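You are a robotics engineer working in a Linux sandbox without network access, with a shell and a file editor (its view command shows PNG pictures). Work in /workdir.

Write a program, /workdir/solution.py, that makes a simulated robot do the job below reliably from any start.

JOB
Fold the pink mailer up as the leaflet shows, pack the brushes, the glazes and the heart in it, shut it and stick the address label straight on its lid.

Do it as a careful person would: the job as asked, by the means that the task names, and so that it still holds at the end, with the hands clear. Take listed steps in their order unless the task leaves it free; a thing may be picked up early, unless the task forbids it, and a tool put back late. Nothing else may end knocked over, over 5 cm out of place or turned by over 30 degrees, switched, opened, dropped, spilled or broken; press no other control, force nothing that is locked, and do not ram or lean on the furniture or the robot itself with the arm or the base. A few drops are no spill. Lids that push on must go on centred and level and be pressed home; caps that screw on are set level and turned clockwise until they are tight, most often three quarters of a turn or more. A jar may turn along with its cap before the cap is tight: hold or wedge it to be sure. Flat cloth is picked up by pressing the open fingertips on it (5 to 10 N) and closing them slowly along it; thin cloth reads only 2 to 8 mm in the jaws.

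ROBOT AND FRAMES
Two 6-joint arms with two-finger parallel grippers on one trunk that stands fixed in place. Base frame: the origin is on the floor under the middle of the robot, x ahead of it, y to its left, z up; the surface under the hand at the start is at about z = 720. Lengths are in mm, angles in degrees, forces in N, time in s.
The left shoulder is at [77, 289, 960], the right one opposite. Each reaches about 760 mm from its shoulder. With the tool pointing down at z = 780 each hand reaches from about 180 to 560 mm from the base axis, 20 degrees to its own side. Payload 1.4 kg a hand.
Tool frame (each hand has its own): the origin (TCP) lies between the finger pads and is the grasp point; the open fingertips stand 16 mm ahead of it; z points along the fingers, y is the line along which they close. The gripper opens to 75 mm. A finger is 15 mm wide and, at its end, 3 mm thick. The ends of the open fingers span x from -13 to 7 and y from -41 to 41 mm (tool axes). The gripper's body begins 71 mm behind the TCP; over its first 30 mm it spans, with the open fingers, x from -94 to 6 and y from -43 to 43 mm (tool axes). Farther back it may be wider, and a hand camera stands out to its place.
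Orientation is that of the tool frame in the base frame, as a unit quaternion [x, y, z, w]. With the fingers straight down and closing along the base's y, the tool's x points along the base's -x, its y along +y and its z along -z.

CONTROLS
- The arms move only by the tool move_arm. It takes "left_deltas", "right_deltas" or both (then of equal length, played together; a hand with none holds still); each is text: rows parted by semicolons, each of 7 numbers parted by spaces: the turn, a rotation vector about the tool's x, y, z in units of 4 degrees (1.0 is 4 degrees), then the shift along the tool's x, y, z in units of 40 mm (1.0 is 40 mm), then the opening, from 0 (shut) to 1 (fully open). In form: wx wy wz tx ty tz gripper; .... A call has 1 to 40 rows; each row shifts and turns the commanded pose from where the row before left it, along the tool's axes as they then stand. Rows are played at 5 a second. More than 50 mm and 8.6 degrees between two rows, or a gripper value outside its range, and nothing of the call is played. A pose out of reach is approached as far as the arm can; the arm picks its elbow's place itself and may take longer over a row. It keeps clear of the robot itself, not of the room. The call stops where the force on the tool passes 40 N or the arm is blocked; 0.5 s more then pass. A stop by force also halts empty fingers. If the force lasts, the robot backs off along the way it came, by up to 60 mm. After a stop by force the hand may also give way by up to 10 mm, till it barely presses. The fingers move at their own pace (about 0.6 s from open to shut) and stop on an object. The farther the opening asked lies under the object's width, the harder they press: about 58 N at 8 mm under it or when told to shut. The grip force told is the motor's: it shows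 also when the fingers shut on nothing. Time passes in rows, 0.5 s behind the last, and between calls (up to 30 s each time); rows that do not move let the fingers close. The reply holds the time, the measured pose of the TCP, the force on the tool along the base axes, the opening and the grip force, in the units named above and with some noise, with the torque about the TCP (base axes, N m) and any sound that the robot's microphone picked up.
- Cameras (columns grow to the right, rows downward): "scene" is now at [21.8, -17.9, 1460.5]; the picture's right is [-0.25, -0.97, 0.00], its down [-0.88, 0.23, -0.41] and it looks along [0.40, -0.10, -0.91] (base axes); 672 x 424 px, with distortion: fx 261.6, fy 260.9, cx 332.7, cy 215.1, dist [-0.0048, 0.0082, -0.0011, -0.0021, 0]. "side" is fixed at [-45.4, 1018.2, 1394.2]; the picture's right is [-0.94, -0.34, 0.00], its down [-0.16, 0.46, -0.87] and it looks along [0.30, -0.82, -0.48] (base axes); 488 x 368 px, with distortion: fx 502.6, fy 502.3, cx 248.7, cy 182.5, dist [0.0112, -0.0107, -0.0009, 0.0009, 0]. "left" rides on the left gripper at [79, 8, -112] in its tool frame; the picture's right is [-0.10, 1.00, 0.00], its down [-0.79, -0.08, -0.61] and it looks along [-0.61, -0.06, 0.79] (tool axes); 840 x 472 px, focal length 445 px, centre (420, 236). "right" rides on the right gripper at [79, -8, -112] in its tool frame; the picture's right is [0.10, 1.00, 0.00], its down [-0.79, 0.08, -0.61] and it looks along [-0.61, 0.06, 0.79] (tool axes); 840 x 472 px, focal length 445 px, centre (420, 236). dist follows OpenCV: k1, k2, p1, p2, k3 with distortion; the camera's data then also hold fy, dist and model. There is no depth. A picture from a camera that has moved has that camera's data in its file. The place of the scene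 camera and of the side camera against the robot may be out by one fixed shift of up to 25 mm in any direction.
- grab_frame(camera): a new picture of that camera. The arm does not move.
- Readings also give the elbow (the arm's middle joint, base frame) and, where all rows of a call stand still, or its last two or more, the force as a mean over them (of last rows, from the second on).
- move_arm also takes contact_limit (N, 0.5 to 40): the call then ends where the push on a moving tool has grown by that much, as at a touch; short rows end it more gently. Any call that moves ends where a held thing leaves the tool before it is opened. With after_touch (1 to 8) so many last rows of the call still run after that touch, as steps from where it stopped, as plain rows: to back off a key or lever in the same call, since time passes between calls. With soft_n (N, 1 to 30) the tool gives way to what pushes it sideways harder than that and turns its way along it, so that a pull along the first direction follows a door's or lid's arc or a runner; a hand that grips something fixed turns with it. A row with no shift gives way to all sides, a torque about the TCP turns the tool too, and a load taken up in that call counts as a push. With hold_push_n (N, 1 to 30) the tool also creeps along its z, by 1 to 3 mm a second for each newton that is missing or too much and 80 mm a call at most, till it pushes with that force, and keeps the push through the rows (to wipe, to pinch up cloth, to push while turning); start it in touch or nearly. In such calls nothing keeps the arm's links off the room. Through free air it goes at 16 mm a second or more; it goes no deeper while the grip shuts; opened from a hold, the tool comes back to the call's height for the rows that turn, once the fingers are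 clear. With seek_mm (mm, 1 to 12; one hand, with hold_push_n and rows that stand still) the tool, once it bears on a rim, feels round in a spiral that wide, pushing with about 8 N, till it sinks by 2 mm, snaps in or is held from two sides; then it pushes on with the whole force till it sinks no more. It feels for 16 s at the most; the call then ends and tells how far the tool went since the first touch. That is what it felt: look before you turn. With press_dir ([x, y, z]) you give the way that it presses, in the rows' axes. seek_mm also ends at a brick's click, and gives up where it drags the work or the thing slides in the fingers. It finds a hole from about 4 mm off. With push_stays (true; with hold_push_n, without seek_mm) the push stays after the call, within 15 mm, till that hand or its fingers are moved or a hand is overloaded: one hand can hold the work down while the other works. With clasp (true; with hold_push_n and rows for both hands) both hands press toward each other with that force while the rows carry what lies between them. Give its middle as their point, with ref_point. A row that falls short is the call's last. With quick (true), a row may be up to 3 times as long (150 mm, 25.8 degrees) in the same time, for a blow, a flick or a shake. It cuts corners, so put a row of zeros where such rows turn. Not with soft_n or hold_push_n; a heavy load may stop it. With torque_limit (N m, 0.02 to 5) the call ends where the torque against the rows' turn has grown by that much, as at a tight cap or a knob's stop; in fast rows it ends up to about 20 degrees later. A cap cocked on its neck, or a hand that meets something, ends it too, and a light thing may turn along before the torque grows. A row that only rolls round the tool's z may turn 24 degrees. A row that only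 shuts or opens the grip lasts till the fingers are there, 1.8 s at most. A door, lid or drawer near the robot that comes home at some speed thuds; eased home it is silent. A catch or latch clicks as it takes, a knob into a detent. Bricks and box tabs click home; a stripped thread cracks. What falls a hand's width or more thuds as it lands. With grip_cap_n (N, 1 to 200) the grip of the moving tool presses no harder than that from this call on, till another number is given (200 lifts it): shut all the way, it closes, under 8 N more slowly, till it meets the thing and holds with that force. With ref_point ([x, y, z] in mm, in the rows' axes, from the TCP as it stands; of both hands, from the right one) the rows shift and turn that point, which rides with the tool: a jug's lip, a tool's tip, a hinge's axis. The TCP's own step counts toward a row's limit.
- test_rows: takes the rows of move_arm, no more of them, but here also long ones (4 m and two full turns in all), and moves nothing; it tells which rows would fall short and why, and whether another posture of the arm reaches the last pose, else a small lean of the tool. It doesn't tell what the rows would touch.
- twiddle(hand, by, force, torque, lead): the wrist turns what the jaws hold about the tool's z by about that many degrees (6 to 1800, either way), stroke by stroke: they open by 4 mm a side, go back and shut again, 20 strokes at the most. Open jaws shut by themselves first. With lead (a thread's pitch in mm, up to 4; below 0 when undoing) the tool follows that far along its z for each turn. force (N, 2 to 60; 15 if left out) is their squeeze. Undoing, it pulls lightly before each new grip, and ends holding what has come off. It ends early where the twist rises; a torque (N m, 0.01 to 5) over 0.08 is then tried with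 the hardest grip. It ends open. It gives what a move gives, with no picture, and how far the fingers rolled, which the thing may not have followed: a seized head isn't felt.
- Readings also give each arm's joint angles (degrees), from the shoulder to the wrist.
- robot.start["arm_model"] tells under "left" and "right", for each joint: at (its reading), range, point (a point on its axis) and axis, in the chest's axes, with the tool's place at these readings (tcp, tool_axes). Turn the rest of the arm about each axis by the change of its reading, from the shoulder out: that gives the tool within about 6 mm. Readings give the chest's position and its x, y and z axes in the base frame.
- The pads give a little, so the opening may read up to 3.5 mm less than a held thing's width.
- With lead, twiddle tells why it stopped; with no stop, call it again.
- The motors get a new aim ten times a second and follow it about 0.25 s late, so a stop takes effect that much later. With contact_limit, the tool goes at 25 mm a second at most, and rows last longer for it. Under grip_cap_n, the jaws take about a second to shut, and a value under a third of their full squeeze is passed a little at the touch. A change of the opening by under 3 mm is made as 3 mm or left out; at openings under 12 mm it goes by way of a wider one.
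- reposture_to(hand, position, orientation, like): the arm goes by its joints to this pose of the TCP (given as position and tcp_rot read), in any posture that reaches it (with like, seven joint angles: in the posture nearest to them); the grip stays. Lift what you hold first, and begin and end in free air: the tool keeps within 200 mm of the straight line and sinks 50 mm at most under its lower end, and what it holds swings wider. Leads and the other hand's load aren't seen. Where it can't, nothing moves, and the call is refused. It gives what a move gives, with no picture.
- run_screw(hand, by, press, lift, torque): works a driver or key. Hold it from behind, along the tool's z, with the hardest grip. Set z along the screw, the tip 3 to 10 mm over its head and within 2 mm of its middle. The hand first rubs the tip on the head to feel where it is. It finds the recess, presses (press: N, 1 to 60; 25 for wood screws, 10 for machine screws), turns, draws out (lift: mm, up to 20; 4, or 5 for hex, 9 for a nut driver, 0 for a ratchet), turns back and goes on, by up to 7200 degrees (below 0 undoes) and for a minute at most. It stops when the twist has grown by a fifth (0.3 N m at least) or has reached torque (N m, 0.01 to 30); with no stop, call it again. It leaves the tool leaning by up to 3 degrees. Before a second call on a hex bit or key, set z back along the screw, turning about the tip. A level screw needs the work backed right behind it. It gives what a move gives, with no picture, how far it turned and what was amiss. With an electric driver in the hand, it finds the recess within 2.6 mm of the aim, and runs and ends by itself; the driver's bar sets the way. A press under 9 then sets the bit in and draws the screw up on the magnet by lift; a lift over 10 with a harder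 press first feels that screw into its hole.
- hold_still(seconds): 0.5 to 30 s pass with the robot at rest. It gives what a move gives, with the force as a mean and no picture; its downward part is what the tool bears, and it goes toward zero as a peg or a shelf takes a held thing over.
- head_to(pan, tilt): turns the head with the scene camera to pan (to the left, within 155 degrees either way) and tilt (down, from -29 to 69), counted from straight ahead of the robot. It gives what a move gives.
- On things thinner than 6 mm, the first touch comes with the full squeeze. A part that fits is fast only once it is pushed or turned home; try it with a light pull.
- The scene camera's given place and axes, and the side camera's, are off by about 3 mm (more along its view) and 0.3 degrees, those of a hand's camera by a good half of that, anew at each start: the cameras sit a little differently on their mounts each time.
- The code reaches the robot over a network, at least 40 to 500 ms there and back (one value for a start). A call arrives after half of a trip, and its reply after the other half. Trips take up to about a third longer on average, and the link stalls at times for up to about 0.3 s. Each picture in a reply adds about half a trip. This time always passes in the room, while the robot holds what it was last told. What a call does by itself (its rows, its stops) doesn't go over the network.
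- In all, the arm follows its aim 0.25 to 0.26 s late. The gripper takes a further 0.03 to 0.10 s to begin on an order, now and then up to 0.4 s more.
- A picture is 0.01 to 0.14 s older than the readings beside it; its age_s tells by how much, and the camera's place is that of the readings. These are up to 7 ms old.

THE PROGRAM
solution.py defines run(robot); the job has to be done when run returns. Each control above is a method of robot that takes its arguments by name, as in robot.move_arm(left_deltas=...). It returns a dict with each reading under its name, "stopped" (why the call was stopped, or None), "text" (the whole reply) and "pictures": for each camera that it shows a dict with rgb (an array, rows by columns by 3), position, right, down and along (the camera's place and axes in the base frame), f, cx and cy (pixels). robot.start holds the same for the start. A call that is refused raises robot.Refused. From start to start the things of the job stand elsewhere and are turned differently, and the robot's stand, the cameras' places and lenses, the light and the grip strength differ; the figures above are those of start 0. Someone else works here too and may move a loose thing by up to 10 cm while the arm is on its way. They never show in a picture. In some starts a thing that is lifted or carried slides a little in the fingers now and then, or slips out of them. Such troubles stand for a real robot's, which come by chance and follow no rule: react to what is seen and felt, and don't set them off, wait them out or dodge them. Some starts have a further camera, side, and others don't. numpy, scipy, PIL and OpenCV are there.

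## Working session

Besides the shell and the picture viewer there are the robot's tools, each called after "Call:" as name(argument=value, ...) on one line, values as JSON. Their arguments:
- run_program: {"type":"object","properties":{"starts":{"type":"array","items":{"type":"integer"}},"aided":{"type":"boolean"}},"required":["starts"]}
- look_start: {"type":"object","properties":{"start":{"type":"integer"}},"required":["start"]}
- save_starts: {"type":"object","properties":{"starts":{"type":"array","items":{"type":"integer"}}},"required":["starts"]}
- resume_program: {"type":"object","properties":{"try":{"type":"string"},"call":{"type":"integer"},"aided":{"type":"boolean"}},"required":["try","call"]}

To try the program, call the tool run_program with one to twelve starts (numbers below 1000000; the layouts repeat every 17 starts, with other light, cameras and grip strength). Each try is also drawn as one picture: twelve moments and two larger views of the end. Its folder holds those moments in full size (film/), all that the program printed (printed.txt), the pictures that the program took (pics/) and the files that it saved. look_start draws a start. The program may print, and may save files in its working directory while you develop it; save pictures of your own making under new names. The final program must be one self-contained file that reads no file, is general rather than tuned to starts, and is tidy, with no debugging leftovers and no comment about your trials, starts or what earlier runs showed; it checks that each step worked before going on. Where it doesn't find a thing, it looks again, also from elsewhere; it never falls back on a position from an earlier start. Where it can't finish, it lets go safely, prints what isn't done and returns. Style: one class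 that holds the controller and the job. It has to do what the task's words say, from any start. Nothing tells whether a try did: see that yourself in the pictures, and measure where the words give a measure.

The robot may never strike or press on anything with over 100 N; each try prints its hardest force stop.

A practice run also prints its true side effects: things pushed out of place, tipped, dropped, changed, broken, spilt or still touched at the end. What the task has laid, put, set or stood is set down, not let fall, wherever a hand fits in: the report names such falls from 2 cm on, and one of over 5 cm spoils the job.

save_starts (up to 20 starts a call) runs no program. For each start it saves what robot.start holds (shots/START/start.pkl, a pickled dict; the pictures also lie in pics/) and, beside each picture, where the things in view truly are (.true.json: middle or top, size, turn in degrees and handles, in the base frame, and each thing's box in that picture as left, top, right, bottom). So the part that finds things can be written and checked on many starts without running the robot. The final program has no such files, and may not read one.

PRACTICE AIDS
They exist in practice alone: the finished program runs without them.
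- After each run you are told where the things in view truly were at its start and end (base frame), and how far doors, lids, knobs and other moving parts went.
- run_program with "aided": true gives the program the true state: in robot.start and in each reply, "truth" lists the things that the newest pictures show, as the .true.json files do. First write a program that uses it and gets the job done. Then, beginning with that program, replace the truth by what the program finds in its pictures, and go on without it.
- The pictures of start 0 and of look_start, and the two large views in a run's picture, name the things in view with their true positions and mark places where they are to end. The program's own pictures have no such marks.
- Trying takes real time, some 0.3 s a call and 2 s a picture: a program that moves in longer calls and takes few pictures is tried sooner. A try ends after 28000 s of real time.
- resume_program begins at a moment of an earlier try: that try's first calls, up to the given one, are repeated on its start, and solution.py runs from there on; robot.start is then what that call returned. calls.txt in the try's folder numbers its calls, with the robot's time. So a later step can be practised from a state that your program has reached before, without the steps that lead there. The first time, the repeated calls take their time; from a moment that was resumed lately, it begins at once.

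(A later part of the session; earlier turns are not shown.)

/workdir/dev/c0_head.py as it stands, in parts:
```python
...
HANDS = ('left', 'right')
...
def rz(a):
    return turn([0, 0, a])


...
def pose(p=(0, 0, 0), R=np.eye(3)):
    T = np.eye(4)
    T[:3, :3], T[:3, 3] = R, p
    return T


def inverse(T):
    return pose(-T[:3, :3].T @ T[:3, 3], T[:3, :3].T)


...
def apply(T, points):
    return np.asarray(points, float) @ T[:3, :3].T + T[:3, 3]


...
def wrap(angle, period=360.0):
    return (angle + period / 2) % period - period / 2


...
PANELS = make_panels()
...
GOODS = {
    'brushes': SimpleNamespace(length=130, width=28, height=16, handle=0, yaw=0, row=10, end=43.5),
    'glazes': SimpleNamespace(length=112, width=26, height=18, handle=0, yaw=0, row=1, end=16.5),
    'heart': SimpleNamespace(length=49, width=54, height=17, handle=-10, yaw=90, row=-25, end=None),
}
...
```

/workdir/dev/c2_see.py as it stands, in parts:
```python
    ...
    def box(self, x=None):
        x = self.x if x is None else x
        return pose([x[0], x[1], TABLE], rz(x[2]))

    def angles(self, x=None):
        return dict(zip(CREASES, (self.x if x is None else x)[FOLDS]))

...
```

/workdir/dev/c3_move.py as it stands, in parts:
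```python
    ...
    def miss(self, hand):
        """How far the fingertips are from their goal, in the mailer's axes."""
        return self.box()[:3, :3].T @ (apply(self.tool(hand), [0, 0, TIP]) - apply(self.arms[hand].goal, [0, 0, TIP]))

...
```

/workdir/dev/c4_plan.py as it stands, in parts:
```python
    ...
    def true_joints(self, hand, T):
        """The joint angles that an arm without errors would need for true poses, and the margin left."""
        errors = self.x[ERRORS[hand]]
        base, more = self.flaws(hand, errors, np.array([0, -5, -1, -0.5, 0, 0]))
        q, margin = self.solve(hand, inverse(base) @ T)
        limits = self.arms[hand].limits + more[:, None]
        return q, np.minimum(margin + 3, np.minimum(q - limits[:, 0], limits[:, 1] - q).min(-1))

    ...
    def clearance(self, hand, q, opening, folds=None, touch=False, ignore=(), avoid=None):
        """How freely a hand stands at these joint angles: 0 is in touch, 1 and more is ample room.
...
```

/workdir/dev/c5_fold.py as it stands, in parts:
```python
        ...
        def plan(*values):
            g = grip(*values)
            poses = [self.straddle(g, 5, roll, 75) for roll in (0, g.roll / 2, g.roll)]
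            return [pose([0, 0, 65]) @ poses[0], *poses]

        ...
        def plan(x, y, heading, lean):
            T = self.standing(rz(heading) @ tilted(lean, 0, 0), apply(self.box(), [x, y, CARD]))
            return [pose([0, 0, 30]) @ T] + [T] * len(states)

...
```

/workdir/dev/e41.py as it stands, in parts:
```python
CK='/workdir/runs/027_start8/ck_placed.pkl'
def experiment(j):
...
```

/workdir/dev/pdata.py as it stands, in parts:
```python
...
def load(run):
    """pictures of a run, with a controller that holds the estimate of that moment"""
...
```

```bash
cd /workdir && cat dev/c6_lid.py dev/c7_pack.py dev/c8_label.py; cat dev/harness.py dev/fake.py dev/dry.py dev/mk.sh
```

```text
    # ------------------------------------------------------------ the lid

    def fold_wing(self, hand):
        """One finger curls a wing forward; the other one then backs the lid, and the two overfold the crease."""
        s, name = SIDE[hand], hand + ' wing'
        frame = self.crease(name) @ pose(R=rz(90 * s))      # x to the right, y up the lid, z toward the tray
        # The wing's angle, the front fingertip's place outside the crease and before the lid, the opening.
        curl = [(0, 36, -14, 20), (10, 36, 12, 30), (35, 30, 34, 45), (60, 19, 42, 55), (90, 0, 40, 52),
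                (112, -15, 32, 42), (132, -26, 25, 30), (152, -30, 17, 19.5)]

        def plan(height, lean, askew):
            R = rx(-90) @ rz(90 - 90 * s + s * askew) @ ry(lean) @ DOWN
            poses = [frame @ pose([s * out, 122 + height, ahead], R) @ pose([-7, s * gap / 2, -TIP])
                     for _, out, ahead, gap in curl]
            return [pose(frame[:3, :3] @ [s * 30, 30, -5]) @ poses[0], *poses, pose(frame[:3, :3] @ [s * 50, 20, 0]) @ poses[3]]

        stages = [dict(opening=gap, touch='card', folds={name: angle}, ignore=[name, 'lid'])
                  for angle, _, _, gap in (curl[0], *curl, curl[3])]
        path = plan(*self.choose(hand, plan, [(58, 64, 72), (42, 55, 70), (-4, 2, 18)], stages))
        holder = self.floor_hold(OTHER[hand], [{}, {name: 90}, {name: 150}], self.occupied(hand, path, 50), (-10, 25, 60), 12, 30)
        yield
        path = self.approach(hand, path, curl[0][3])
        self.hold(holder)
        for T, (angle, _, _, gap) in zip(path[1:], curl):
            self.move(hand, T, opening=gap, ramp=True, push=frame[:3, 0] * -s * 1.5 * (angle > 50), step=7, firm=False)
            if angle == 0:
                self.settle(hand, tries=1)
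            self.say('wing %d' % angle, hand)
        self.take(self.robot.hold_still(seconds=3))
        self.say('held', hand)
        for k in (6, 5, 4):
            self.move(hand, path[1 + k], opening=curl[k][3], ramp=True, push=[0, 0, 0], step=10, firm=False)
        self.move(hand, path[-1], step=12)
        self.expect({name: 86}, 5)
        self.rest(hand)
        self.let_go(holder.hand)
        self.watch((name, 0, 110))

    def fold_flap(self, hand):
        states = ((20, 0), (50, -16), (75, -32), (100, -48), (122, -60), (148, -72), (118, -55), (85, -38))
        return self.swing(hand, 'flap', [{'flap': flap, 'lid': lid} for flap, lid in states], {'flap': 81, 'lid': -32})

    def shut_lid(self, hand):
        """Takes lid and flap between the jaws, bends the flap in past the front wall and presses the lid home."""
        s, open_at = SIDE[hand], 90 - self.angles()['lid']

        def heading(angle):
            return np.array([0, -np.cos(np.radians(angle)), np.sin(np.radians(angle))])

        def spots(rise, bend):
            """The crease of the flap, and where the fingertips bear on the lid and on the flap."""
            edge = np.array([0, 59, 64.25]) + 114.5 * heading(rise)
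            return (edge, edge - (27 if rise < 40 else 22) * heading(rise) + CARD / 2 * heading(rise + 90),
                    edge + 32 * heading(rise - bend) + CARD / 2 * heading(rise - bend + 90))

        steps = []      # the rear fingertip's place, the hand's lean toward the front, the opening, the creases
        for rise, behind in ((open_at, 12), ((open_at + 82) / 2, 2), (82, 1)):
            steps.append((spots(rise, 80)[0] + 22 * heading(-100) + [0, behind, 0], 8, 75, rise, 80))
        steps += [(spots(rise, 80)[1], lean, 75, rise, 80) for rise, lean in ((64, -2), (48, -6), (34, 0))]
        for rise, bend in ((34, 100), (34, 122), (28, 122), (21, 118)):
            _, rear, front = spots(rise, bend)
            steps.append((rear, np.degrees(np.arctan2(*(rear - front)[:0:-1])), np.linalg.norm(rear - front), rise, bend))
        steps += [(spots(rise, 90)[1], lean, gap, rise, 98) for rise, lean, gap in ((19, 18, 50), (16, 4, 62), (8, 2, 64), (1, 2, 64))]

        def plan(across, outward):
            poses = [self.box() @ pose(rear + [s * across, 0, 0], rx(lean) @ ry(s * outward) @ rz(90 + 90 * s) @ DOWN)
                     @ pose([-1.5, s * gap / 2, -TIP]) for rear, lean, gap, _, _ in steps]
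            return [poses[0] @ pose([0, 0, -70]), *poses]

        stages = [dict(opening=gap, touch='card', folds={'lid': 90 - rise, 'flap': bend}, ignore=['lid', 'flap'])
                  for _, _, gap, rise, bend in (steps[0], *steps)]
        path = plan(*self.choose(hand, plan, [(10, 30, 45), (0, 20, 35)], stages))
        holder = self.wall_hold(OTHER[hand], [stage['folds'] for stage in stages[1::3]], self.occupied(hand, path[::2], 75))
        yield
        path = self.approach(hand, path, 75)
        self.hold(holder)
        for T, (_, _, gap, rise, bend) in zip(path[1:], steps):
            self.move(hand, T, opening=gap, ramp=True, step=7, firm=False,
                      push=self.box()[:3, :3] @ (heading(rise - 90) * (rise < 100) + np.array([0, 2, -1]) * (bend > 110)))
            if bend == 80 and rise in (open_at, 34):
                self.settle(hand, tries=2)
            self.say('shut %d %d' % (rise, bend), hand)
        self.move(hand, push=[0, 0, -12])
        self.say('pressed', hand)
        home = self.miss(hand)[2] < 6
        self.move(hand, push=[0, 0, 0])
        self.move(hand, pose([0, 0, 40]) @ self.arms[hand].goal, step=10)
        self.expect({'lid': 90 if home else 55, 'flap': 89}, 1 if home else 15)
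        self.rest(hand)
        self.let_go(holder.hand)
        self.watch(('lid', -30, 90))

    # ------------------------------------------------------------ packing

    def pack_plan(self, hand, name):
        """The grip on a thing, and its place in the tray, that suit both the picking up and the setting down."""
        good, start = GOODS[name], self.places[name]

        def layout(lean, roll, flip, around):
            R = rx(roll) @ rz(180 * (flip > 0)) @ ry(-lean) @ DOWN
            grip = pose([good.handle, 0, 0], R) @ pose([1, 0, 6 - TIP])
            tips = apply(grip, [(x, y * (good.width / 2 + 5), TIP) for x in (-4, 7) for y in (-1, 1)])
            place = self.box() @ pose([0, good.row, CARD], rz(good.yaw + 180 * (around > 0)))
            return pose([0, 0, 3.5 - tips[:, 2].min()]) @ grip, place

        def plan(*values):
            grip, place = layout(*values)
            return [pose([0, 0, 50]) @ start @ grip, start @ grip, pose([0, 0, 85]) @ place @ grip, place @ grip]

        wide = min(good.width + 22, 75)
        stages = [dict(opening=wide), dict(opening=wide, ignore=[name, 'board']), dict(opening=good.width),
                  dict(opening=good.width + 7, touch='all', ignore=['floor'])]
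        values = self.choose(hand, plan, [(-25, 15, 45), (-20, 0, 20), (-1, 0, 1), (-1, 0, 1)], stages, jumps=(0, 2))
        self.note('pack', hand, name, values)
        return layout(*values)

    def pack(self, hand, name):
        arm, good = self.arms[hand], GOODS[name]
        grip, place = self.pack_plan(hand, name)
        T = self.places[name] @ grip
        self.go(hand, pose([0, 0, 50]) @ T, min(good.width + 22, 75))
        self.move(hand, pose([0, 0, 20]) @ T, step=10)
        self.settle(hand, tries=2)
        self.move(hand, T, step=6)
        self.settle(hand, tries=1)
        self.move(hand, opening=0, grip_cap_n=10)
        self.say('gripped', hand)
        del self.things[name]
        along = np.linspace(-1, 1, 7) * (good.length - good.width) / 2
        arm.cargo = np.c_[apply(inverse(grip), [(x, 0, good.height / 2) for x in along]), np.full(7, good.width / 2)]
        self.move(hand, pose([0, 0, 50]) @ T, step=8)
        self.say('lifted', hand)
        T = place @ grip
        self.go(hand, pose([0, 0, 85]) @ T)
        self.move(hand, pose([0, 0, 24]) @ T, step=10)
        self.settle(hand, tries=2)
        self.move(hand, T, step=5)
        self.move(hand, push=[0, 0, -2])
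        self.say('set', hand)
        self.move(hand, opening=good.width + 7, push=[0, 0, 0], grip_cap_n=200)
        arm.cargo = np.zeros((0, 4))
        self.move(hand, pose([0, 0, 24]) @ T, step=6)
        if good.end:
            back = self.box()[:3, 1]
            first, last = -good.width / 2 - 12, good.end - good.width / 2 - good.row - 4
            spread = 2 * max(last + good.row - 10, 0)
            self.move(hand, pose(first * back + [0, 0, 24]) @ T, opening=0, step=10)
            self.move(hand, pose(first * back + [0, 0, 2]) @ T, step=8)
            self.move(hand, pose((last - spread / 2) * back + [0, 0, 2]) @ T, opening=spread, ramp=True, step=4)
            self.settle(hand, tries=1)
            self.say('nudged', hand)
            self.move(hand, pose(-6 * back + [0, 0, 2]) @ arm.goal, step=6)
        self.move(hand, pose([0, 0, 65]) @ arm.goal, step=12)

    # ------------------------------------------------------------ the label

    def lay_label(self, hand, place, reach, flip):
        """Sets the far end of the label down, and rolls the rest down while the other hand pins that end."""
        helper, s = OTHER[hand], SIDE[hand]

        def plan(pitch):
            poses = []
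            for chord, lift in ((pitch + 3, 25), (pitch + 3, 6), (pitch, 0), (0.7 * pitch, 0), (0.4 * pitch, 0), (9, 0)):
                length = reach * (1 - np.radians(pitch - chord) ** 2 / 10)
                tip = np.array([0, 38, lift]) + rx(-chord) @ [0, -length, 0]
                poses.append(place @ pose(tip, rx(-90 - pitch) @ rz(flip)) @ pose([-1.5, 0, -TIP]))
            return poses

        pitch, = self.choose(hand, plan, [(36, 40, 62)], [dict(opening=10, touch='card')] * 6)
        self.note('lay', hand, [pitch])
        path = plan(pitch)

        def pin(twist, forward, leftward):
            T = self.standing(place[:3, :3] @ tilted(forward, leftward, twist), apply(place, [0, 26, 0]))
            return [pose([0, 0, 30]) @ T, T]

        values = self.choose(helper, pin, [(-180, 90, 180), (-45, -s * 25, 45), (-45, -10, 30)],
                             [dict(opening=0, touch='card')] * 2, avoid=self.occupied(hand, path[-1:], 14))
        self.note('pin', helper, values)
        above, T = pin(*values)
        self.go(hand, path[0])
        self.move(hand, path[1], step=6)
        self.settle(hand)
        lab(self, 'near')
        for k in range(2, 6):
            self.move(hand, path[k], step=4, firm=False)
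            lab(self, 'down%d' % k)
        self.go(helper, above, 0)
        self.move(helper, pose([0, 0, 4]) @ T, step=8)
        self.settle(helper, tries=1)
        self.move(helper, T, push=[0, 0, -8])
        lab(self, 'pinned')
        self.mark('pinned')
        self.move(hand, opening=14)
        lab(self, 'opened')
        for back in (6, 14, 24, 40):
            self.move(hand, pose(place[:3, :3] @ [0, -back, back / 5]) @ path[-1], step=3, firm=False)
            lab(self, 'back%d' % back)
        self.move(hand, self.arms[hand].goal @ pose([0, 0, -30]), step=10)
        self.rest(hand)
        self.let_go(helper)

import pickle, os, glob, json, time as _time
np.set_printoptions(precision=1, suppress=True, linewidth=190)
SHORT = {'front wall': 'F', 'back wall': 'B', 'lid': 'L', 'tuck flap': 'T', 'left front ear': 'lfe', 'left back ear': 'lbe', 'right front ear': 'rfe', 'right back ear': 'rbe',
         'left outer wall': 'lo', 'left wall top': 'lt', 'left inner wall': 'li', 'right outer wall': 'ro', 'right wall top': 'rt', 'right inner wall': 'ri', 'left lid wing': 'lw', 'right lid wing': 'rw'}
LONG = {'F': 'front', 'B': 'back', 'L': 'lid', 'T': 'flap', 'lfe': 'left front ear', 'lbe': 'left back ear', 'rfe': 'right front ear', 'rbe': 'right back ear', 'lo': 'left outer', 'lt': 'left top', 'li': 'left inner',
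        'ro': 'right outer', 'rt': 'right top', 'ri': 'right inner', 'lw': 'left wing', 'rw': 'right wing'}
class Counter:
    def __init__(s, robot, n=0): s.r, s.n, s.start, s.Refused, s.truth, s.extra = robot, n, robot.start, robot.Refused, {}, []
    def __getattr__(s, k):
        def f(**kw):
            r = getattr(s.r, k)(**kw); s.n += 1
            if r.get('truth'): s.truth.update({t['name']: t for t in r['truth']})
            if k != 'grab_frame' and k != 'test_rows':
                ex = [l for l in r['text'].split('\n') if l and not l.startswith(('left_', 'right_', 'chest', 'head', 'time', 'left joints', 'right joints'))]
                ex = [l[:260] for l in ex if not l.startswith('stops so far')]
                if ex: print('  !%d' % s.n, ex)
            return r
        return f
class Dev(Packer):
    LOGQ = []
    def send(self, rows, **o):
        return super().send(rows, **o)
    def realign(self, hand):
        if np.linalg.norm(self.miss(hand)) > 9: print('  realign', hand, self.miss(hand))
        super().realign(hand)
    def truth(self):
        T = self.robot.truth; out = []
        for k, v in SHORT.items():
            t = T.get('pink mailer ' + k)
            if t and abs(t['now']) > 1.5: out.append('%s%d' % (v, t['now']))
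        m = T.get('pink mailer')
        return (('box%s y%d t%d ' % ([int(v) for v in m['centre']], m['yaw'], m['tilt'])) if m else '') + ' '.join(out)
    def say(self, tag, *hands):
        s = '#%d %s ' % (self.robot.n, tag)
        for h in hands:
            a = self.arms[h]; s += '%s miss%s F%s o%.0f ' % (h[0], self.miss(h), (self.box()[:3, :3].T @ a.force).round().astype(int), a.opening)
        t = self.truth().split(); old = getattr(self, 'told', []); self.told = t
        if t[:5] == old[:5]: t = t[5:]
        print(s + '| ' + ' '.join(w for w in t if w not in old[5:]))
    def mark(self, name):
        d = {k: v for k, v in self.__dict__.items() if k not in ('robot', 'reply')}
        d['true0'] = getattr(self, 'true0', None)
        pickle.dump((self.robot.n, self.reply['time'], d), open('ck_%s.pkl' % name, 'wb')); print('MARK', name, 'call', self.robot.n)
    @classmethod
    def make(cls, robot, ck=None):
        if ck is None: return cls(Counter(robot))
        n, t, d = pickle.load(open(ck, 'rb')); j = cls.__new__(cls); j.__dict__.update(d); j.robot = Counter(robot, n); j.reply = robot.start
        return j
    def cheat(self, box=False):
        T = self.robot.truth
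        for k, v in SHORT.items():
            t = T.get('pink mailer ' + k)
            if t: self.expect({LONG[v]: t['now']}, 0.5)
        for n in ('goods board', 'label feeder', 'brushes', 'glazes', 'heart'):
            if n in T:
                t = T[n]; self.things[n.split()[-1]] = block(pose([*t['centre'][:2], 0], rz(t['yaw'])), *t['size'][:2], *t['foot_top_z']); self.things.pop(n, None) if ' ' in n else 0
                self.__dict__.setdefault('places', {})[n] = pose([*t['centre'][:2], t['foot_top_z'][0]], rz(t['yaw'] - 90 * (n == 'heart')))
        if box:
            t = T['pink mailer']
            for i, v in enumerate((*t['centre'][:2], t['yaw'])): self.assume(i, v, 1)
    def note(self, *a): print(*[np.array(v) if isinstance(v, list) else v for v in a], 'room %.2f' % self.room)
    def choose(self, hand, plan, ranges, stages, merit=None, avoid=None, start=None, least=0.15, jumps=None):
        v = super().choose(hand, plan, ranges, stages, merit, avoid, start, -1e9, jumps)
        if merit and merit(*v) < 0.9: print('  merit %.2f' % merit(*v))
        if self.room < max(least, getattr(self, 'WHY', 0)): self.why(hand, plan(*v), stages, avoid, v)
        if self.room < least: raise Failed('no room ' + hand)
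        return v
    def why(self, hand, poses, stages, avoid, v):
        q, m = self.true_joints(hand, np.array(poses)); out = []
        for k, st in enumerate(stages):
            c = self.clearance(hand, q[k:k + 1], avoid=avoid, **st)[0]; s = '%d:' % k
            if m[k] < 6: s += ' lim%.0f %s' % (m[k], q[k].astype(int))
            if c < 0.7:
                s += ' c%.1f' % c
                for n in [*PANELS, *self.things, 'plate']:
                    if self.clearance(hand, q[k:k + 1], avoid=avoid, **{**st, 'ignore': [*st.get('ignore', ()), n]})[0] > c + 0.01: s += ' ' + n; break
                else: s += ' arm' if self.clearance(hand, q[k:k + 1], avoid=np.array([[0, 0, 9e3, 1.]]), **st)[0] > c + 0.01 else ' table?'
            if len(s) > 3: out.append(s)
        print('  why', hand, np.array(v), 'room %.2f' % self.room, '; '.join(out))
    def ang(self, short):
        k = [k for k, v in SHORT.items() if v == short][0]; return self.robot.truth['pink mailer ' + k]['now']
    def goods(self):
        m = self.robot.truth['pink mailer']; B = inverse(pose([*m['centre'][:2], 720], rz(m['yaw'])))
        return '; '.join('%s %s y%d t%d' % (n[:3], apply(B, t['centre']), wrap(t['yaw'] - m['yaw']), t['tilt']) for n, t in self.robot.truth.items() if n in (*GOODS, 'address label') and np.abs(apply(B, t['centre'])[:2]).max() < 120)
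    def snap(self, *names):
        return [self.robot.grab_frame(camera=n) for n in names]
    def done(self): pickle.dump(Dev.LOGQ, open('logq.pkl', 'wb'))
def run(robot):
    j = Dev.make(robot, CK)
    try: experiment(j)
    except Failed as e:
        import traceback; print('FAILED', e, [(f.name, f.lineno) for f in traceback.extract_tb(e.__traceback__)][1:], 'room', getattr(j, 'room', None)); j.snap('scene'); print(j.truth())
    finally: j.done()
"""offline stand-in robot: ideal kinematics, no physics; for syntax/planner checks"""
import pickle,json,glob,sys,time,os
exec(''.join(open(f).read() for f in sorted(glob.glob('/workdir/dev/c[0-9]_*.py')))+open('/workdir/dev/harness.py').read())
class Fake:
    Refused=RuntimeError
    def __init__(s,n):
        s.start=pickle.load(open(f'/workdir/shots/{n}/start.pkl','rb')); s.r=dict(s.start); s.j=Packer(s)
        s.T={h:s.j.arms[h].read for h in HANDS}; s.things={}
        for f in glob.glob(f'/workdir/shots/{n}/pics/*.true.json'):
            for t in json.load(open(f))['things']: s.things[t['name']]=t
        g=s.things.get('glazes')
        if 'goods board' not in s.things and g: s.things['goods board']=dict(name='goods board',centre=g['centre'],size=[170,240,10],yaw=g['yaw'],foot_top_z=[720,730])
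        l=s.things.get('address label')
        if 'label feeder' not in s.things and l: s.things['label feeder']=dict(name='label feeder',centre=apply(pose(l['centre'],rz(l['yaw'])),[0,44.8,0]),size=[120,118,75],yaw=l['yaw'],foot_top_z=[720,795])
    def move_arm(s,**k):
        for h in HANDS:
            if h+'_deltas' in k:
                for row in k[h+'_deltas'].split(';'):
                    v=np.array(row.split(),float); assert np.linalg.norm(v[:3])*4<8.6 and np.linalg.norm(v[3:6])*40<50
                    s.T[h]=s.T[h]@pose(v[3:6]*40,turn(v[:3]*4))
                q=s.j.solve(h,s.T[h])[0]
                s.r.update({h+'_joint angles':list(np.insert(q,2,0)),h+'_position':s.T[h][:3,3],h+'_tcp_rot':Rotation.from_matrix(s.T[h][:3,:3]).as_quat(),h+'_opening':v[6]*75})
        s.r.update(stopped=None,text=''); return dict(s.r)
    def hold_still(s,**k): return dict(s.r)
    def grab_frame(s,**k): return {}
def offline(n,box=None):
    f=Fake(n); j=Dev.make(f); j.robot.truth=f.things; j.cheat(True); j.shot=lambda n:None; j.realign=lambda h:None; j.track=lambda c,**k:999; j.say=lambda *a:None
    if box: j.x[:3]=box
    j.play({h:[j.rest_pose(h)] for h in HANDS}); return j
exec(open('fake.py').read()); exec(open(sys.argv[1]).read())
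for n in sys.argv[2:]:
    j=offline(int(n)); j.mark=lambda n:None; j.survey=lambda:None; j.cheat=lambda *a:None; j.pry=lambda g:True; t0=time.time()
    if 'DRY' in globals(): DRY(j)
    try: experiment(j)
    except Failed as e: print('FAILED',e)
    print('-- layout',n,'%.0fs'%(time.time()-t0))
#!/bin/bash
cd /workdir/dev; cat c[0-9]_*.py harness.py $1 > ../solution.py; python3 -m py_compile ../solution.py
```

```bash
cd /workdir/dev && for f in e30 e31 e32 e33 e34 e35 e40; do echo "## $f"; cat $f.py; done; cat pdata.py
```

```text
## e30
CK='/workdir/runs/041_start8/ck_wings.pkl'
def experiment(j):
    j.WHY=0.6; j.snap('scene'); j.cheat(True); j.rest('left')
    states=[{'flap':a,'lid':b} for a,b in ((20,0),(50,-16),(75,-32),(100,-48),(122,-60),(148,-72),(118,-55),(85,-38))]
    j.steady('left',[{}]); path=j.pinch_path('right','flap',states,[(-20,35,58),(276,282,286)],(-125,-90,-55))
    j.pinch('right',*path[:3])
    for st,T in zip(states[1:],path[3:]):
        j.move('right',T,step=8,swing=6); j.say('%d'%st['flap'],'right')
        if st['flap']==148: j.robot.hold_still(seconds=3); j.snap('side')
    j.unpinch('right'); j.expect(states[-1],5)
    j.rest('right'); j.let_go('left'); j.snap('scene'); j.cheat(True); print(j.truth()); j.mark('flap')
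TRAY={'front':89,'back':89,'left wing':86,'right wing':86,**{h+' '+p:90 for h in HANDS for p in ('front ear','back ear','outer','top','inner')}}
def DRY(j): j.expect(TRAY,1); j.x[:3]=383,-9,-104
## e31
CK='/workdir/runs/042_start8/ck_flap.pkl'
def experiment(j):
    j.WHY=0.6; j.snap('scene'); j.cheat(True)
    for n in GOODS:
        j.pack('left',n); j.rest('left'); j.snap('scene'); print(j.truth()[:30], j.goods()); j.cheat(True)
        for k in GOODS:
            if np.linalg.norm(j.places[k][:2,3]-j.x[:2])<100: j.things.pop(k,0)
    j.mark('packed')
TRAY={'lid':-32,'flap':81,'front':89,'back':89,'left wing':86,'right wing':86,**{h+' '+p:90 for h in HANDS for p in ('front ear','back ear','outer','top','inner')}}
def DRY(j):
    Dev.cheat(j); j.expect(TRAY,1); j.x[:3]=388,-11,-102
    for h in HANDS: j.rest(h)
## e32
CK='/workdir/runs/043_start8/ck_packed.pkl'
def experiment(j):
    j.WHY=0.6; j.snap('scene'); j.cheat(True)
    for k in GOODS: j.things.pop(k,0)
    j.shut_lid('right'); j.rest('right'); j.robot.hold_still(seconds=10); j.snap('scene','side'); print(j.truth(), j.goods()); j.cheat(True)
    j.mark('shut')
TRAY={'lid':-32,'flap':81,'front':89,'back':89,'left wing':86,'right wing':86,**{h+' '+p:90 for h in HANDS for p in ('front ear','back ear','outer','top','inner')}}
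def DRY(j):
    Dev.cheat(j); j.expect(TRAY,1); j.x[:3]=391,-12,-102
    for h in HANDS: j.rest(h)
## e33
CK='/workdir/runs/012_start8/ck_cal.pkl'
def experiment(j):
    j.WHY=0.6; j.snap('scene'); j.cheat(True)
    t=j.robot.truth['address label']; print(t); L=pose(t['centre'],rz(t['yaw']))
    for way in ([0,0.1,-1],[0,1,-0.25],[-1,0.3,-0.15]):
        try: j.look('right',apply(L,[0,-15,0]),L[:3,:3]@way,far=(110,130,250)); print('looked',way)
        except Failed as e: print(e)
    j.rest('right')
## e34
CK='/workdir/runs/012_start8/ck_cal.pkl'
def lab(j,tag):
    j.snap('right'); t=j.robot.truth['address label']; T=j.tool('right'); print(tag,{k:v for k,v in t.items() if k not in('name','box')},'tip',apply(T,[1.5,0,TIP]),'o%.1f'%j.arms['right'].opening,j.arms['right'].force)
def experiment(j):
    j.WHY=0.6; j.snap('scene'); j.cheat(True); h='right'
    t=j.robot.truth['address label']; L=pose(t['centre'],rz(t['yaw']))
    def plan(hd,pitch,flip):
        T=L@pose([0,-26,0],rz(hd)@rx(-90-pitch)@rz(90 if flip>0 else -90)@rz(90))@pose([-1.5,0,-TIP])
        return [T@pose([0,0,-40]),T]
    v=j.choose(h,plan,[(-20,0,20),(25,30,40),(-1,0,1)],[dict(opening=30),dict(opening=30,ignore=['feeder'])]); j.note('label',v)
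    A,T=plan(*v); print(T[:3,:3].round(2))
    j.go(h,A,30); j.move(h,T,step=6); j.settle(h); lab(j,'at')
    j.move(h,opening=14); lab(j,'half'); j.mark('half')
    j.move(h,opening=0,grip_cap_n=200); lab(j,'shut')
    for z in (8,20,40,70):
        j.move(h,pose([0,0,z])@T,step=4,firm=False); lab(j,'up%d'%z)
    j.snap('side'); j.mark('label_held')
    j.move(h,opening=20); lab(j,'open'); j.robot.hold_still(seconds=3); lab(j,'open+3')
## e35
CK='/workdir/runs/049_start8/ck_label_held.pkl'
def lab(j,tag):
    j.snap('right'); t=j.robot.truth['address label']; T=j.tool('right'); I=inverse(j.G)
    print('#%d'%j.robot.n,tag,apply(I,t['centre']),'yaw',t['yaw'],'tilt',t['tilt'],t['foot_top_z'],{k:v for k,v in t.items() if k not in('name','box','centre','yaw','tilt','foot_top_z','size')},'tip',apply(I@T,[1.5,0,TIP]),'o%.1f'%j.arms['right'].opening,j.arms['right'].force)
def experiment(j):
    j.WHY=0.6; j.G=j.box()@pose([22,60,CARD]); print(j.x[:3])
    j.lay_label('right',j.G,69.5,0)
    j.look('right',j.G[:3,3],j.G[:3,:3]@[-1,0.4,-0.6]); lab(j,'end')
## e40
CK=None
def experiment(j):
    data=[]
    def keep(tag,cam):
        data.append(dict(tag=tag,cam={k:v for k,v in cam.__dict__.items() if k not in('rgb','light','pink','hidden')},x=j.x.copy(),P=j.P.copy(),truth=dict(j.robot.truth),q={h:j.arms[h].q for h in HANDS}))
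        pickle.dump(data,open('data.pkl','wb'))
    j.take(j.robot.head_to(pan=0,tilt=62))
    j.survey(); keep('scene',j.shot('scene')); print(j.x[:3],j.truth()); j.cheat(); j.mark('cal')
    T=j.robot.truth
    for h,n,far in (('left','glazes',(180,230,300)),('right','address label',(120,170,260))):
        p=np.array(T[n]['centre']); d=p-j.arms[h].base; d[2]=0
        try: keep(n,j.look(h,p,unit(d)*0.45+[0,0,-1],far))
        except Failed as e: print('no look',n,e)
exec(open('/workdir/dev/fake.py').read())
_J={}
def load(run):
    """pictures of a run, with a controller that holds the estimate of that moment"""
    n=int(run.split('start')[-1]); out=[]
    for d in pickle.load(open(f'/workdir/runs/{run}/data.pkl','rb')):
        j=Packer(Fake(n%17)); j.x=d['x'].copy(); j.P=d['P'].copy()
        for h in HANDS: j.arms[h].q=d['q'][h]; j.arms[h].read=j.chain(h,d['q'][h])[0]; j.arms[h].opening=d.get('o',{}).get(h,75)
        c=SimpleNamespace(**d['cam']); pic=dict(rgb=c.raw,position=c.told[:3,3],right=c.told[:3,0],down=c.told[:3,1],along=c.told[:3,2],f=c.fx,fy=c.fy,cx=c.cx,cy=c.cy,dist=c.dist)
        cam=j.develop(c.name,pic)
        if c.name in HANDS: cam.way=c.way
        out.append(SimpleNamespace(j=j,cam=cam,tag=d['tag'],truth=d['truth'],d=d))
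    return out
def sheet(tiles,cols,path='/tmp/m.png',w=None):
    if w: tiles=[cv2.resize(t,(w,int(t.shape[0]*w/t.shape[1])),interpolation=cv2.INTER_AREA) for t in tiles]
    H=max(t.shape[0] for t in tiles); W=max(t.shape[1] for t in tiles)
    tiles=[np.pad(t if t.ndim==3 else np.dstack([t]*3),((0,H-t.shape[0]),(0,W-t.shape[1]),(0,0))) for t in tiles]
    tiles+=[tiles[0]*0]*(-len(tiles)%cols)
    cv2.imwrite(path,np.vstack([np.hstack(tiles[i:i+cols]) for i in range(0,len(tiles),cols)]).clip(0,255).astype(np.uint8)[...,::-1])
def mine(e,name,z=None):
    m=e.truth['pink mailer']; t=e.truth[name]
    G=e.j.box()@inverse(pose([*m['centre'][:2],720],rz(m['yaw'])))
    return G@pose([*t['centre'][:2],t['foot_top_z'][1] if z is None else z],rz(t['yaw']-90*(name=='heart')))
np.set_printoptions(precision=1,suppress=True)
```

```bash
cd /workdir/dev && cat > harness.py <<'EOF'

import pickle, os, glob, json, time as _time, traceback
np.set_printoptions(precision=1, suppress=True, linewidth=220)
SHORT = {'front wall': 'F', 'back wall': 'B', 'lid': 'L', 'tuck flap': 'T', 'left front ear': 'lfe', 'left back ear': 'lbe', 'right front ear': 'rfe', 'right back ear': 'rbe',
         'left outer wall': 'lo', 'left wall top': 'lt', 'left inner wall': 'li', 'right outer wall': 'ro', 'right wall top': 'rt', 'right inner wall': 'ri', 'left lid wing': 'lw', 'right lid wing': 'rw'}
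LONG = {'F': 'front', 'B': 'back', 'L': 'lid', 'T': 'flap', 'lfe': 'left front ear', 'lbe': 'left back ear', 'rfe': 'right front ear', 'rbe': 'right back ear', 'lo': 'left outer', 'lt': 'left top', 'li': 'left inner',
        'ro': 'right outer', 'rt': 'right top', 'ri': 'right inner', 'lw': 'left wing', 'rw': 'right wing'}
LOGFILE = [None]
def log(*a):
    if LOGFILE[0] is None: LOGFILE[0] = open('log.txt', 'w')
    print(*a, file=LOGFILE[0], flush=True)
class Counter:
    def __init__(s, robot, n=0): s.r, s.n, s.start, s.Refused, s.truth, s.pics = robot, n, robot.start, robot.Refused, {}, 0
    def __getattr__(s, k):
        def f(**kw):
            r = getattr(s.r, k)(**kw); s.n += 1
            if r.get('truth'): s.truth.update({t['name']: t for t in r['truth']})
            if k != 'grab_frame' and k != 'test_rows':
                ex = [l for l in r['text'].split('\n') if l and not l.startswith(('left_', 'right_', 'chest', 'head', 'time', 'left joints', 'right joints'))]
                ex = [l[:200] for l in ex if not l.startswith('stops so far')]
                if ex: log('  !%d' % s.n, ex)
            return r
        return f
class Dev(Packer):
    DATA, WHY, KEEP = [], 0, True
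    def truth(self):
        T = self.robot.truth; out = []
        for k, v in SHORT.items():
            t = T.get('pink mailer ' + k)
            if t and abs(t['now']) > 1.5: out.append('%s%d' % (v, t['now']))
        m = T.get('pink mailer')
        return (('box%s y%d t%d ' % ([int(v) for v in m['centre']], m['yaw'], m['tilt'])) if m else '') + ' '.join(out)
    def belief(self):
        T = self.robot.truth; A = self.angles(); m = T.get('pink mailer')
        if not m: return 'est %s ' % self.x[:3] + ' '.join('%s%d' % (k, A[v]) for k, v in LONG.items() if abs(A[v]) > 1.5)
        off = ['%s%+d' % (v, A[LONG[v]] - T['pink mailer ' + k]['now']) for k, v in SHORT.items() if 'pink mailer ' + k in T and abs(A[LONG[v]] - T['pink mailer ' + k]['now']) > 4]
        return 'off %s ' % np.r_[self.x[:2] - m['centre'][:2], wrap(self.x[2] - m['yaw'])] + ' '.join(off)
    def say(self, tag, *hands):
        s = '#%d t%d %s ' % (self.robot.n, self.reply['time'], tag)
        for h in hands:
            a = self.arms[h]; s += '%s miss%s F%s o%.0f ' % (h[0], self.miss(h), (self.box()[:3, :3].T @ a.force).round().astype(int), a.opening)
        t = self.truth().split(); old = getattr(self, 'told', []); self.told = t
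        if not hands: log(s + '| ' + ' '.join(t), '|', self.belief(), self.goods()); return
        if t[:5] == old[:5]: t = t[5:]
        log(s + '| ' + ' '.join(w for w in t if w not in old[5:]))
    def mark(self, name):
        d = {k: v for k, v in self.__dict__.items() if k not in ('robot', 'reply')}
        pickle.dump((self.robot.n, self.reply['time'], d), open('ck_%s.pkl' % name, 'wb')); log('MARK', name, 'call', self.robot.n, 'time %d cpu %d' % (self.reply['time'], _time.process_time()))
    @classmethod
    def make(cls, robot, ck=None):
        if ck is None: return cls(Counter(robot))
        n, t, d = pickle.load(open(ck, 'rb')); j = cls.__new__(cls); j.__dict__.update(d); j.robot = Counter(robot, n); j.reply = robot.start
        return j
    def note(self, *a): log(' ', *[np.array(v) if isinstance(v, (list, tuple)) else v for v in a])
    def tracked(self, cam, n, agree, x): log('  track', cam.name, n, '%.2f' % agree, 'moved', (x - self.x)[:3])
    def shot(self, name):
        cam = super().shot(name)
        if self.KEEP:
            Dev.DATA.append(dict(tag=self.robot.n, cam={k: v for k, v in cam.__dict__.items() if k not in ('rgb', 'light', 'pink', 'hidden', 'raw')}, png=cv2.imencode('.png', cam.raw)[1], x=self.x.copy(), P=self.P.copy(),
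                                 truth=dict(self.robot.truth), q={h: self.arms[h].q for h in HANDS}, o={h: self.arms[h].opening for h in HANDS}, places=dict(self.places)))
        return cam
    def chosen(self, hand, plan, stages, avoid, room, v):
        if room < max(self.least, 0.5) and self.WHY: self.why(hand, plan(*v), stages, avoid, v, room)
    def why(self, hand, poses, stages, avoid, v, room):
        q, m = self.true_joints(hand, np.array(poses)); out = []
        for k, st in enumerate(stages):
            c = self.clearance(hand, q[k:k + 1], avoid=avoid, **st)[0]; s = '%d:' % k
            if m[k] < 6: s += ' lim%.0f %s' % (m[k], q[k].astype(int))
            if c < 0.6:
                s += ' c%.1f' % c
                for n in [*PANELS, *self.things, 'plate']:
                    if self.clearance(hand, q[k:k + 1], avoid=avoid, **{**st, 'ignore': [*st.get('ignore', ()), n]})[0] > c + 0.01: s += ' ' + n; break
                else: s += ' arm' if self.clearance(hand, q[k:k + 1], avoid=np.array([[0, 0, 9e3, 1.]]), **st)[0] > c + 0.01 else ' table?'
            if len(s) > 3: out.append(s)
        log('    why', plan_name(), hand, np.array(v), 'room %.2f' % room, '; '.join(out)[:260])
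    def goods(self):
        m = self.robot.truth.get('pink mailer')
        if not m: return ''
        B = inverse(pose([*m['centre'][:2], 720], rz(m['yaw'])))
        return '; '.join('%s %s y%d t%d' % (n[:3], apply(B, t['centre']), wrap(t['yaw'] - m['yaw']), t['tilt']) for n, t in self.robot.truth.items() if n in (*GOODS, 'address label') and np.abs(apply(B, t['centre'])[:2]).max() < 120)
    def snap(self, *names):
        if self.KEEP: return [self.shot(n) for n in names]
    def done(self): pickle.dump(Dev.DATA, open('data.pkl', 'wb'))
def plan_name():
    return [f.name for f in traceback.extract_stack() if f.name not in ('why', 'chosen', 'choose', 'plan_name')][-1]
def where(e): return [(f.name, f.lineno) for f in traceback.extract_tb(e.__traceback__)][-5:]
def run(robot):
    j = Dev.make(robot, CK)
    try: experiment(j)
    except Failed as e:
        log('FAILED', e, where(e)); print('FAILED', e); j.snap('scene'); log(j.truth())
    finally: j.done()
EOF
sed -i "s/c=SimpleNamespace(\*\*d\['cam'\]); pic/c=SimpleNamespace(**d['cam'])\n        if 'png' in d: c.raw=cv2.imdecode(d['png'],1); j.places=d['places']\n        pic/" pdata.py
```

```text
(no output)
```

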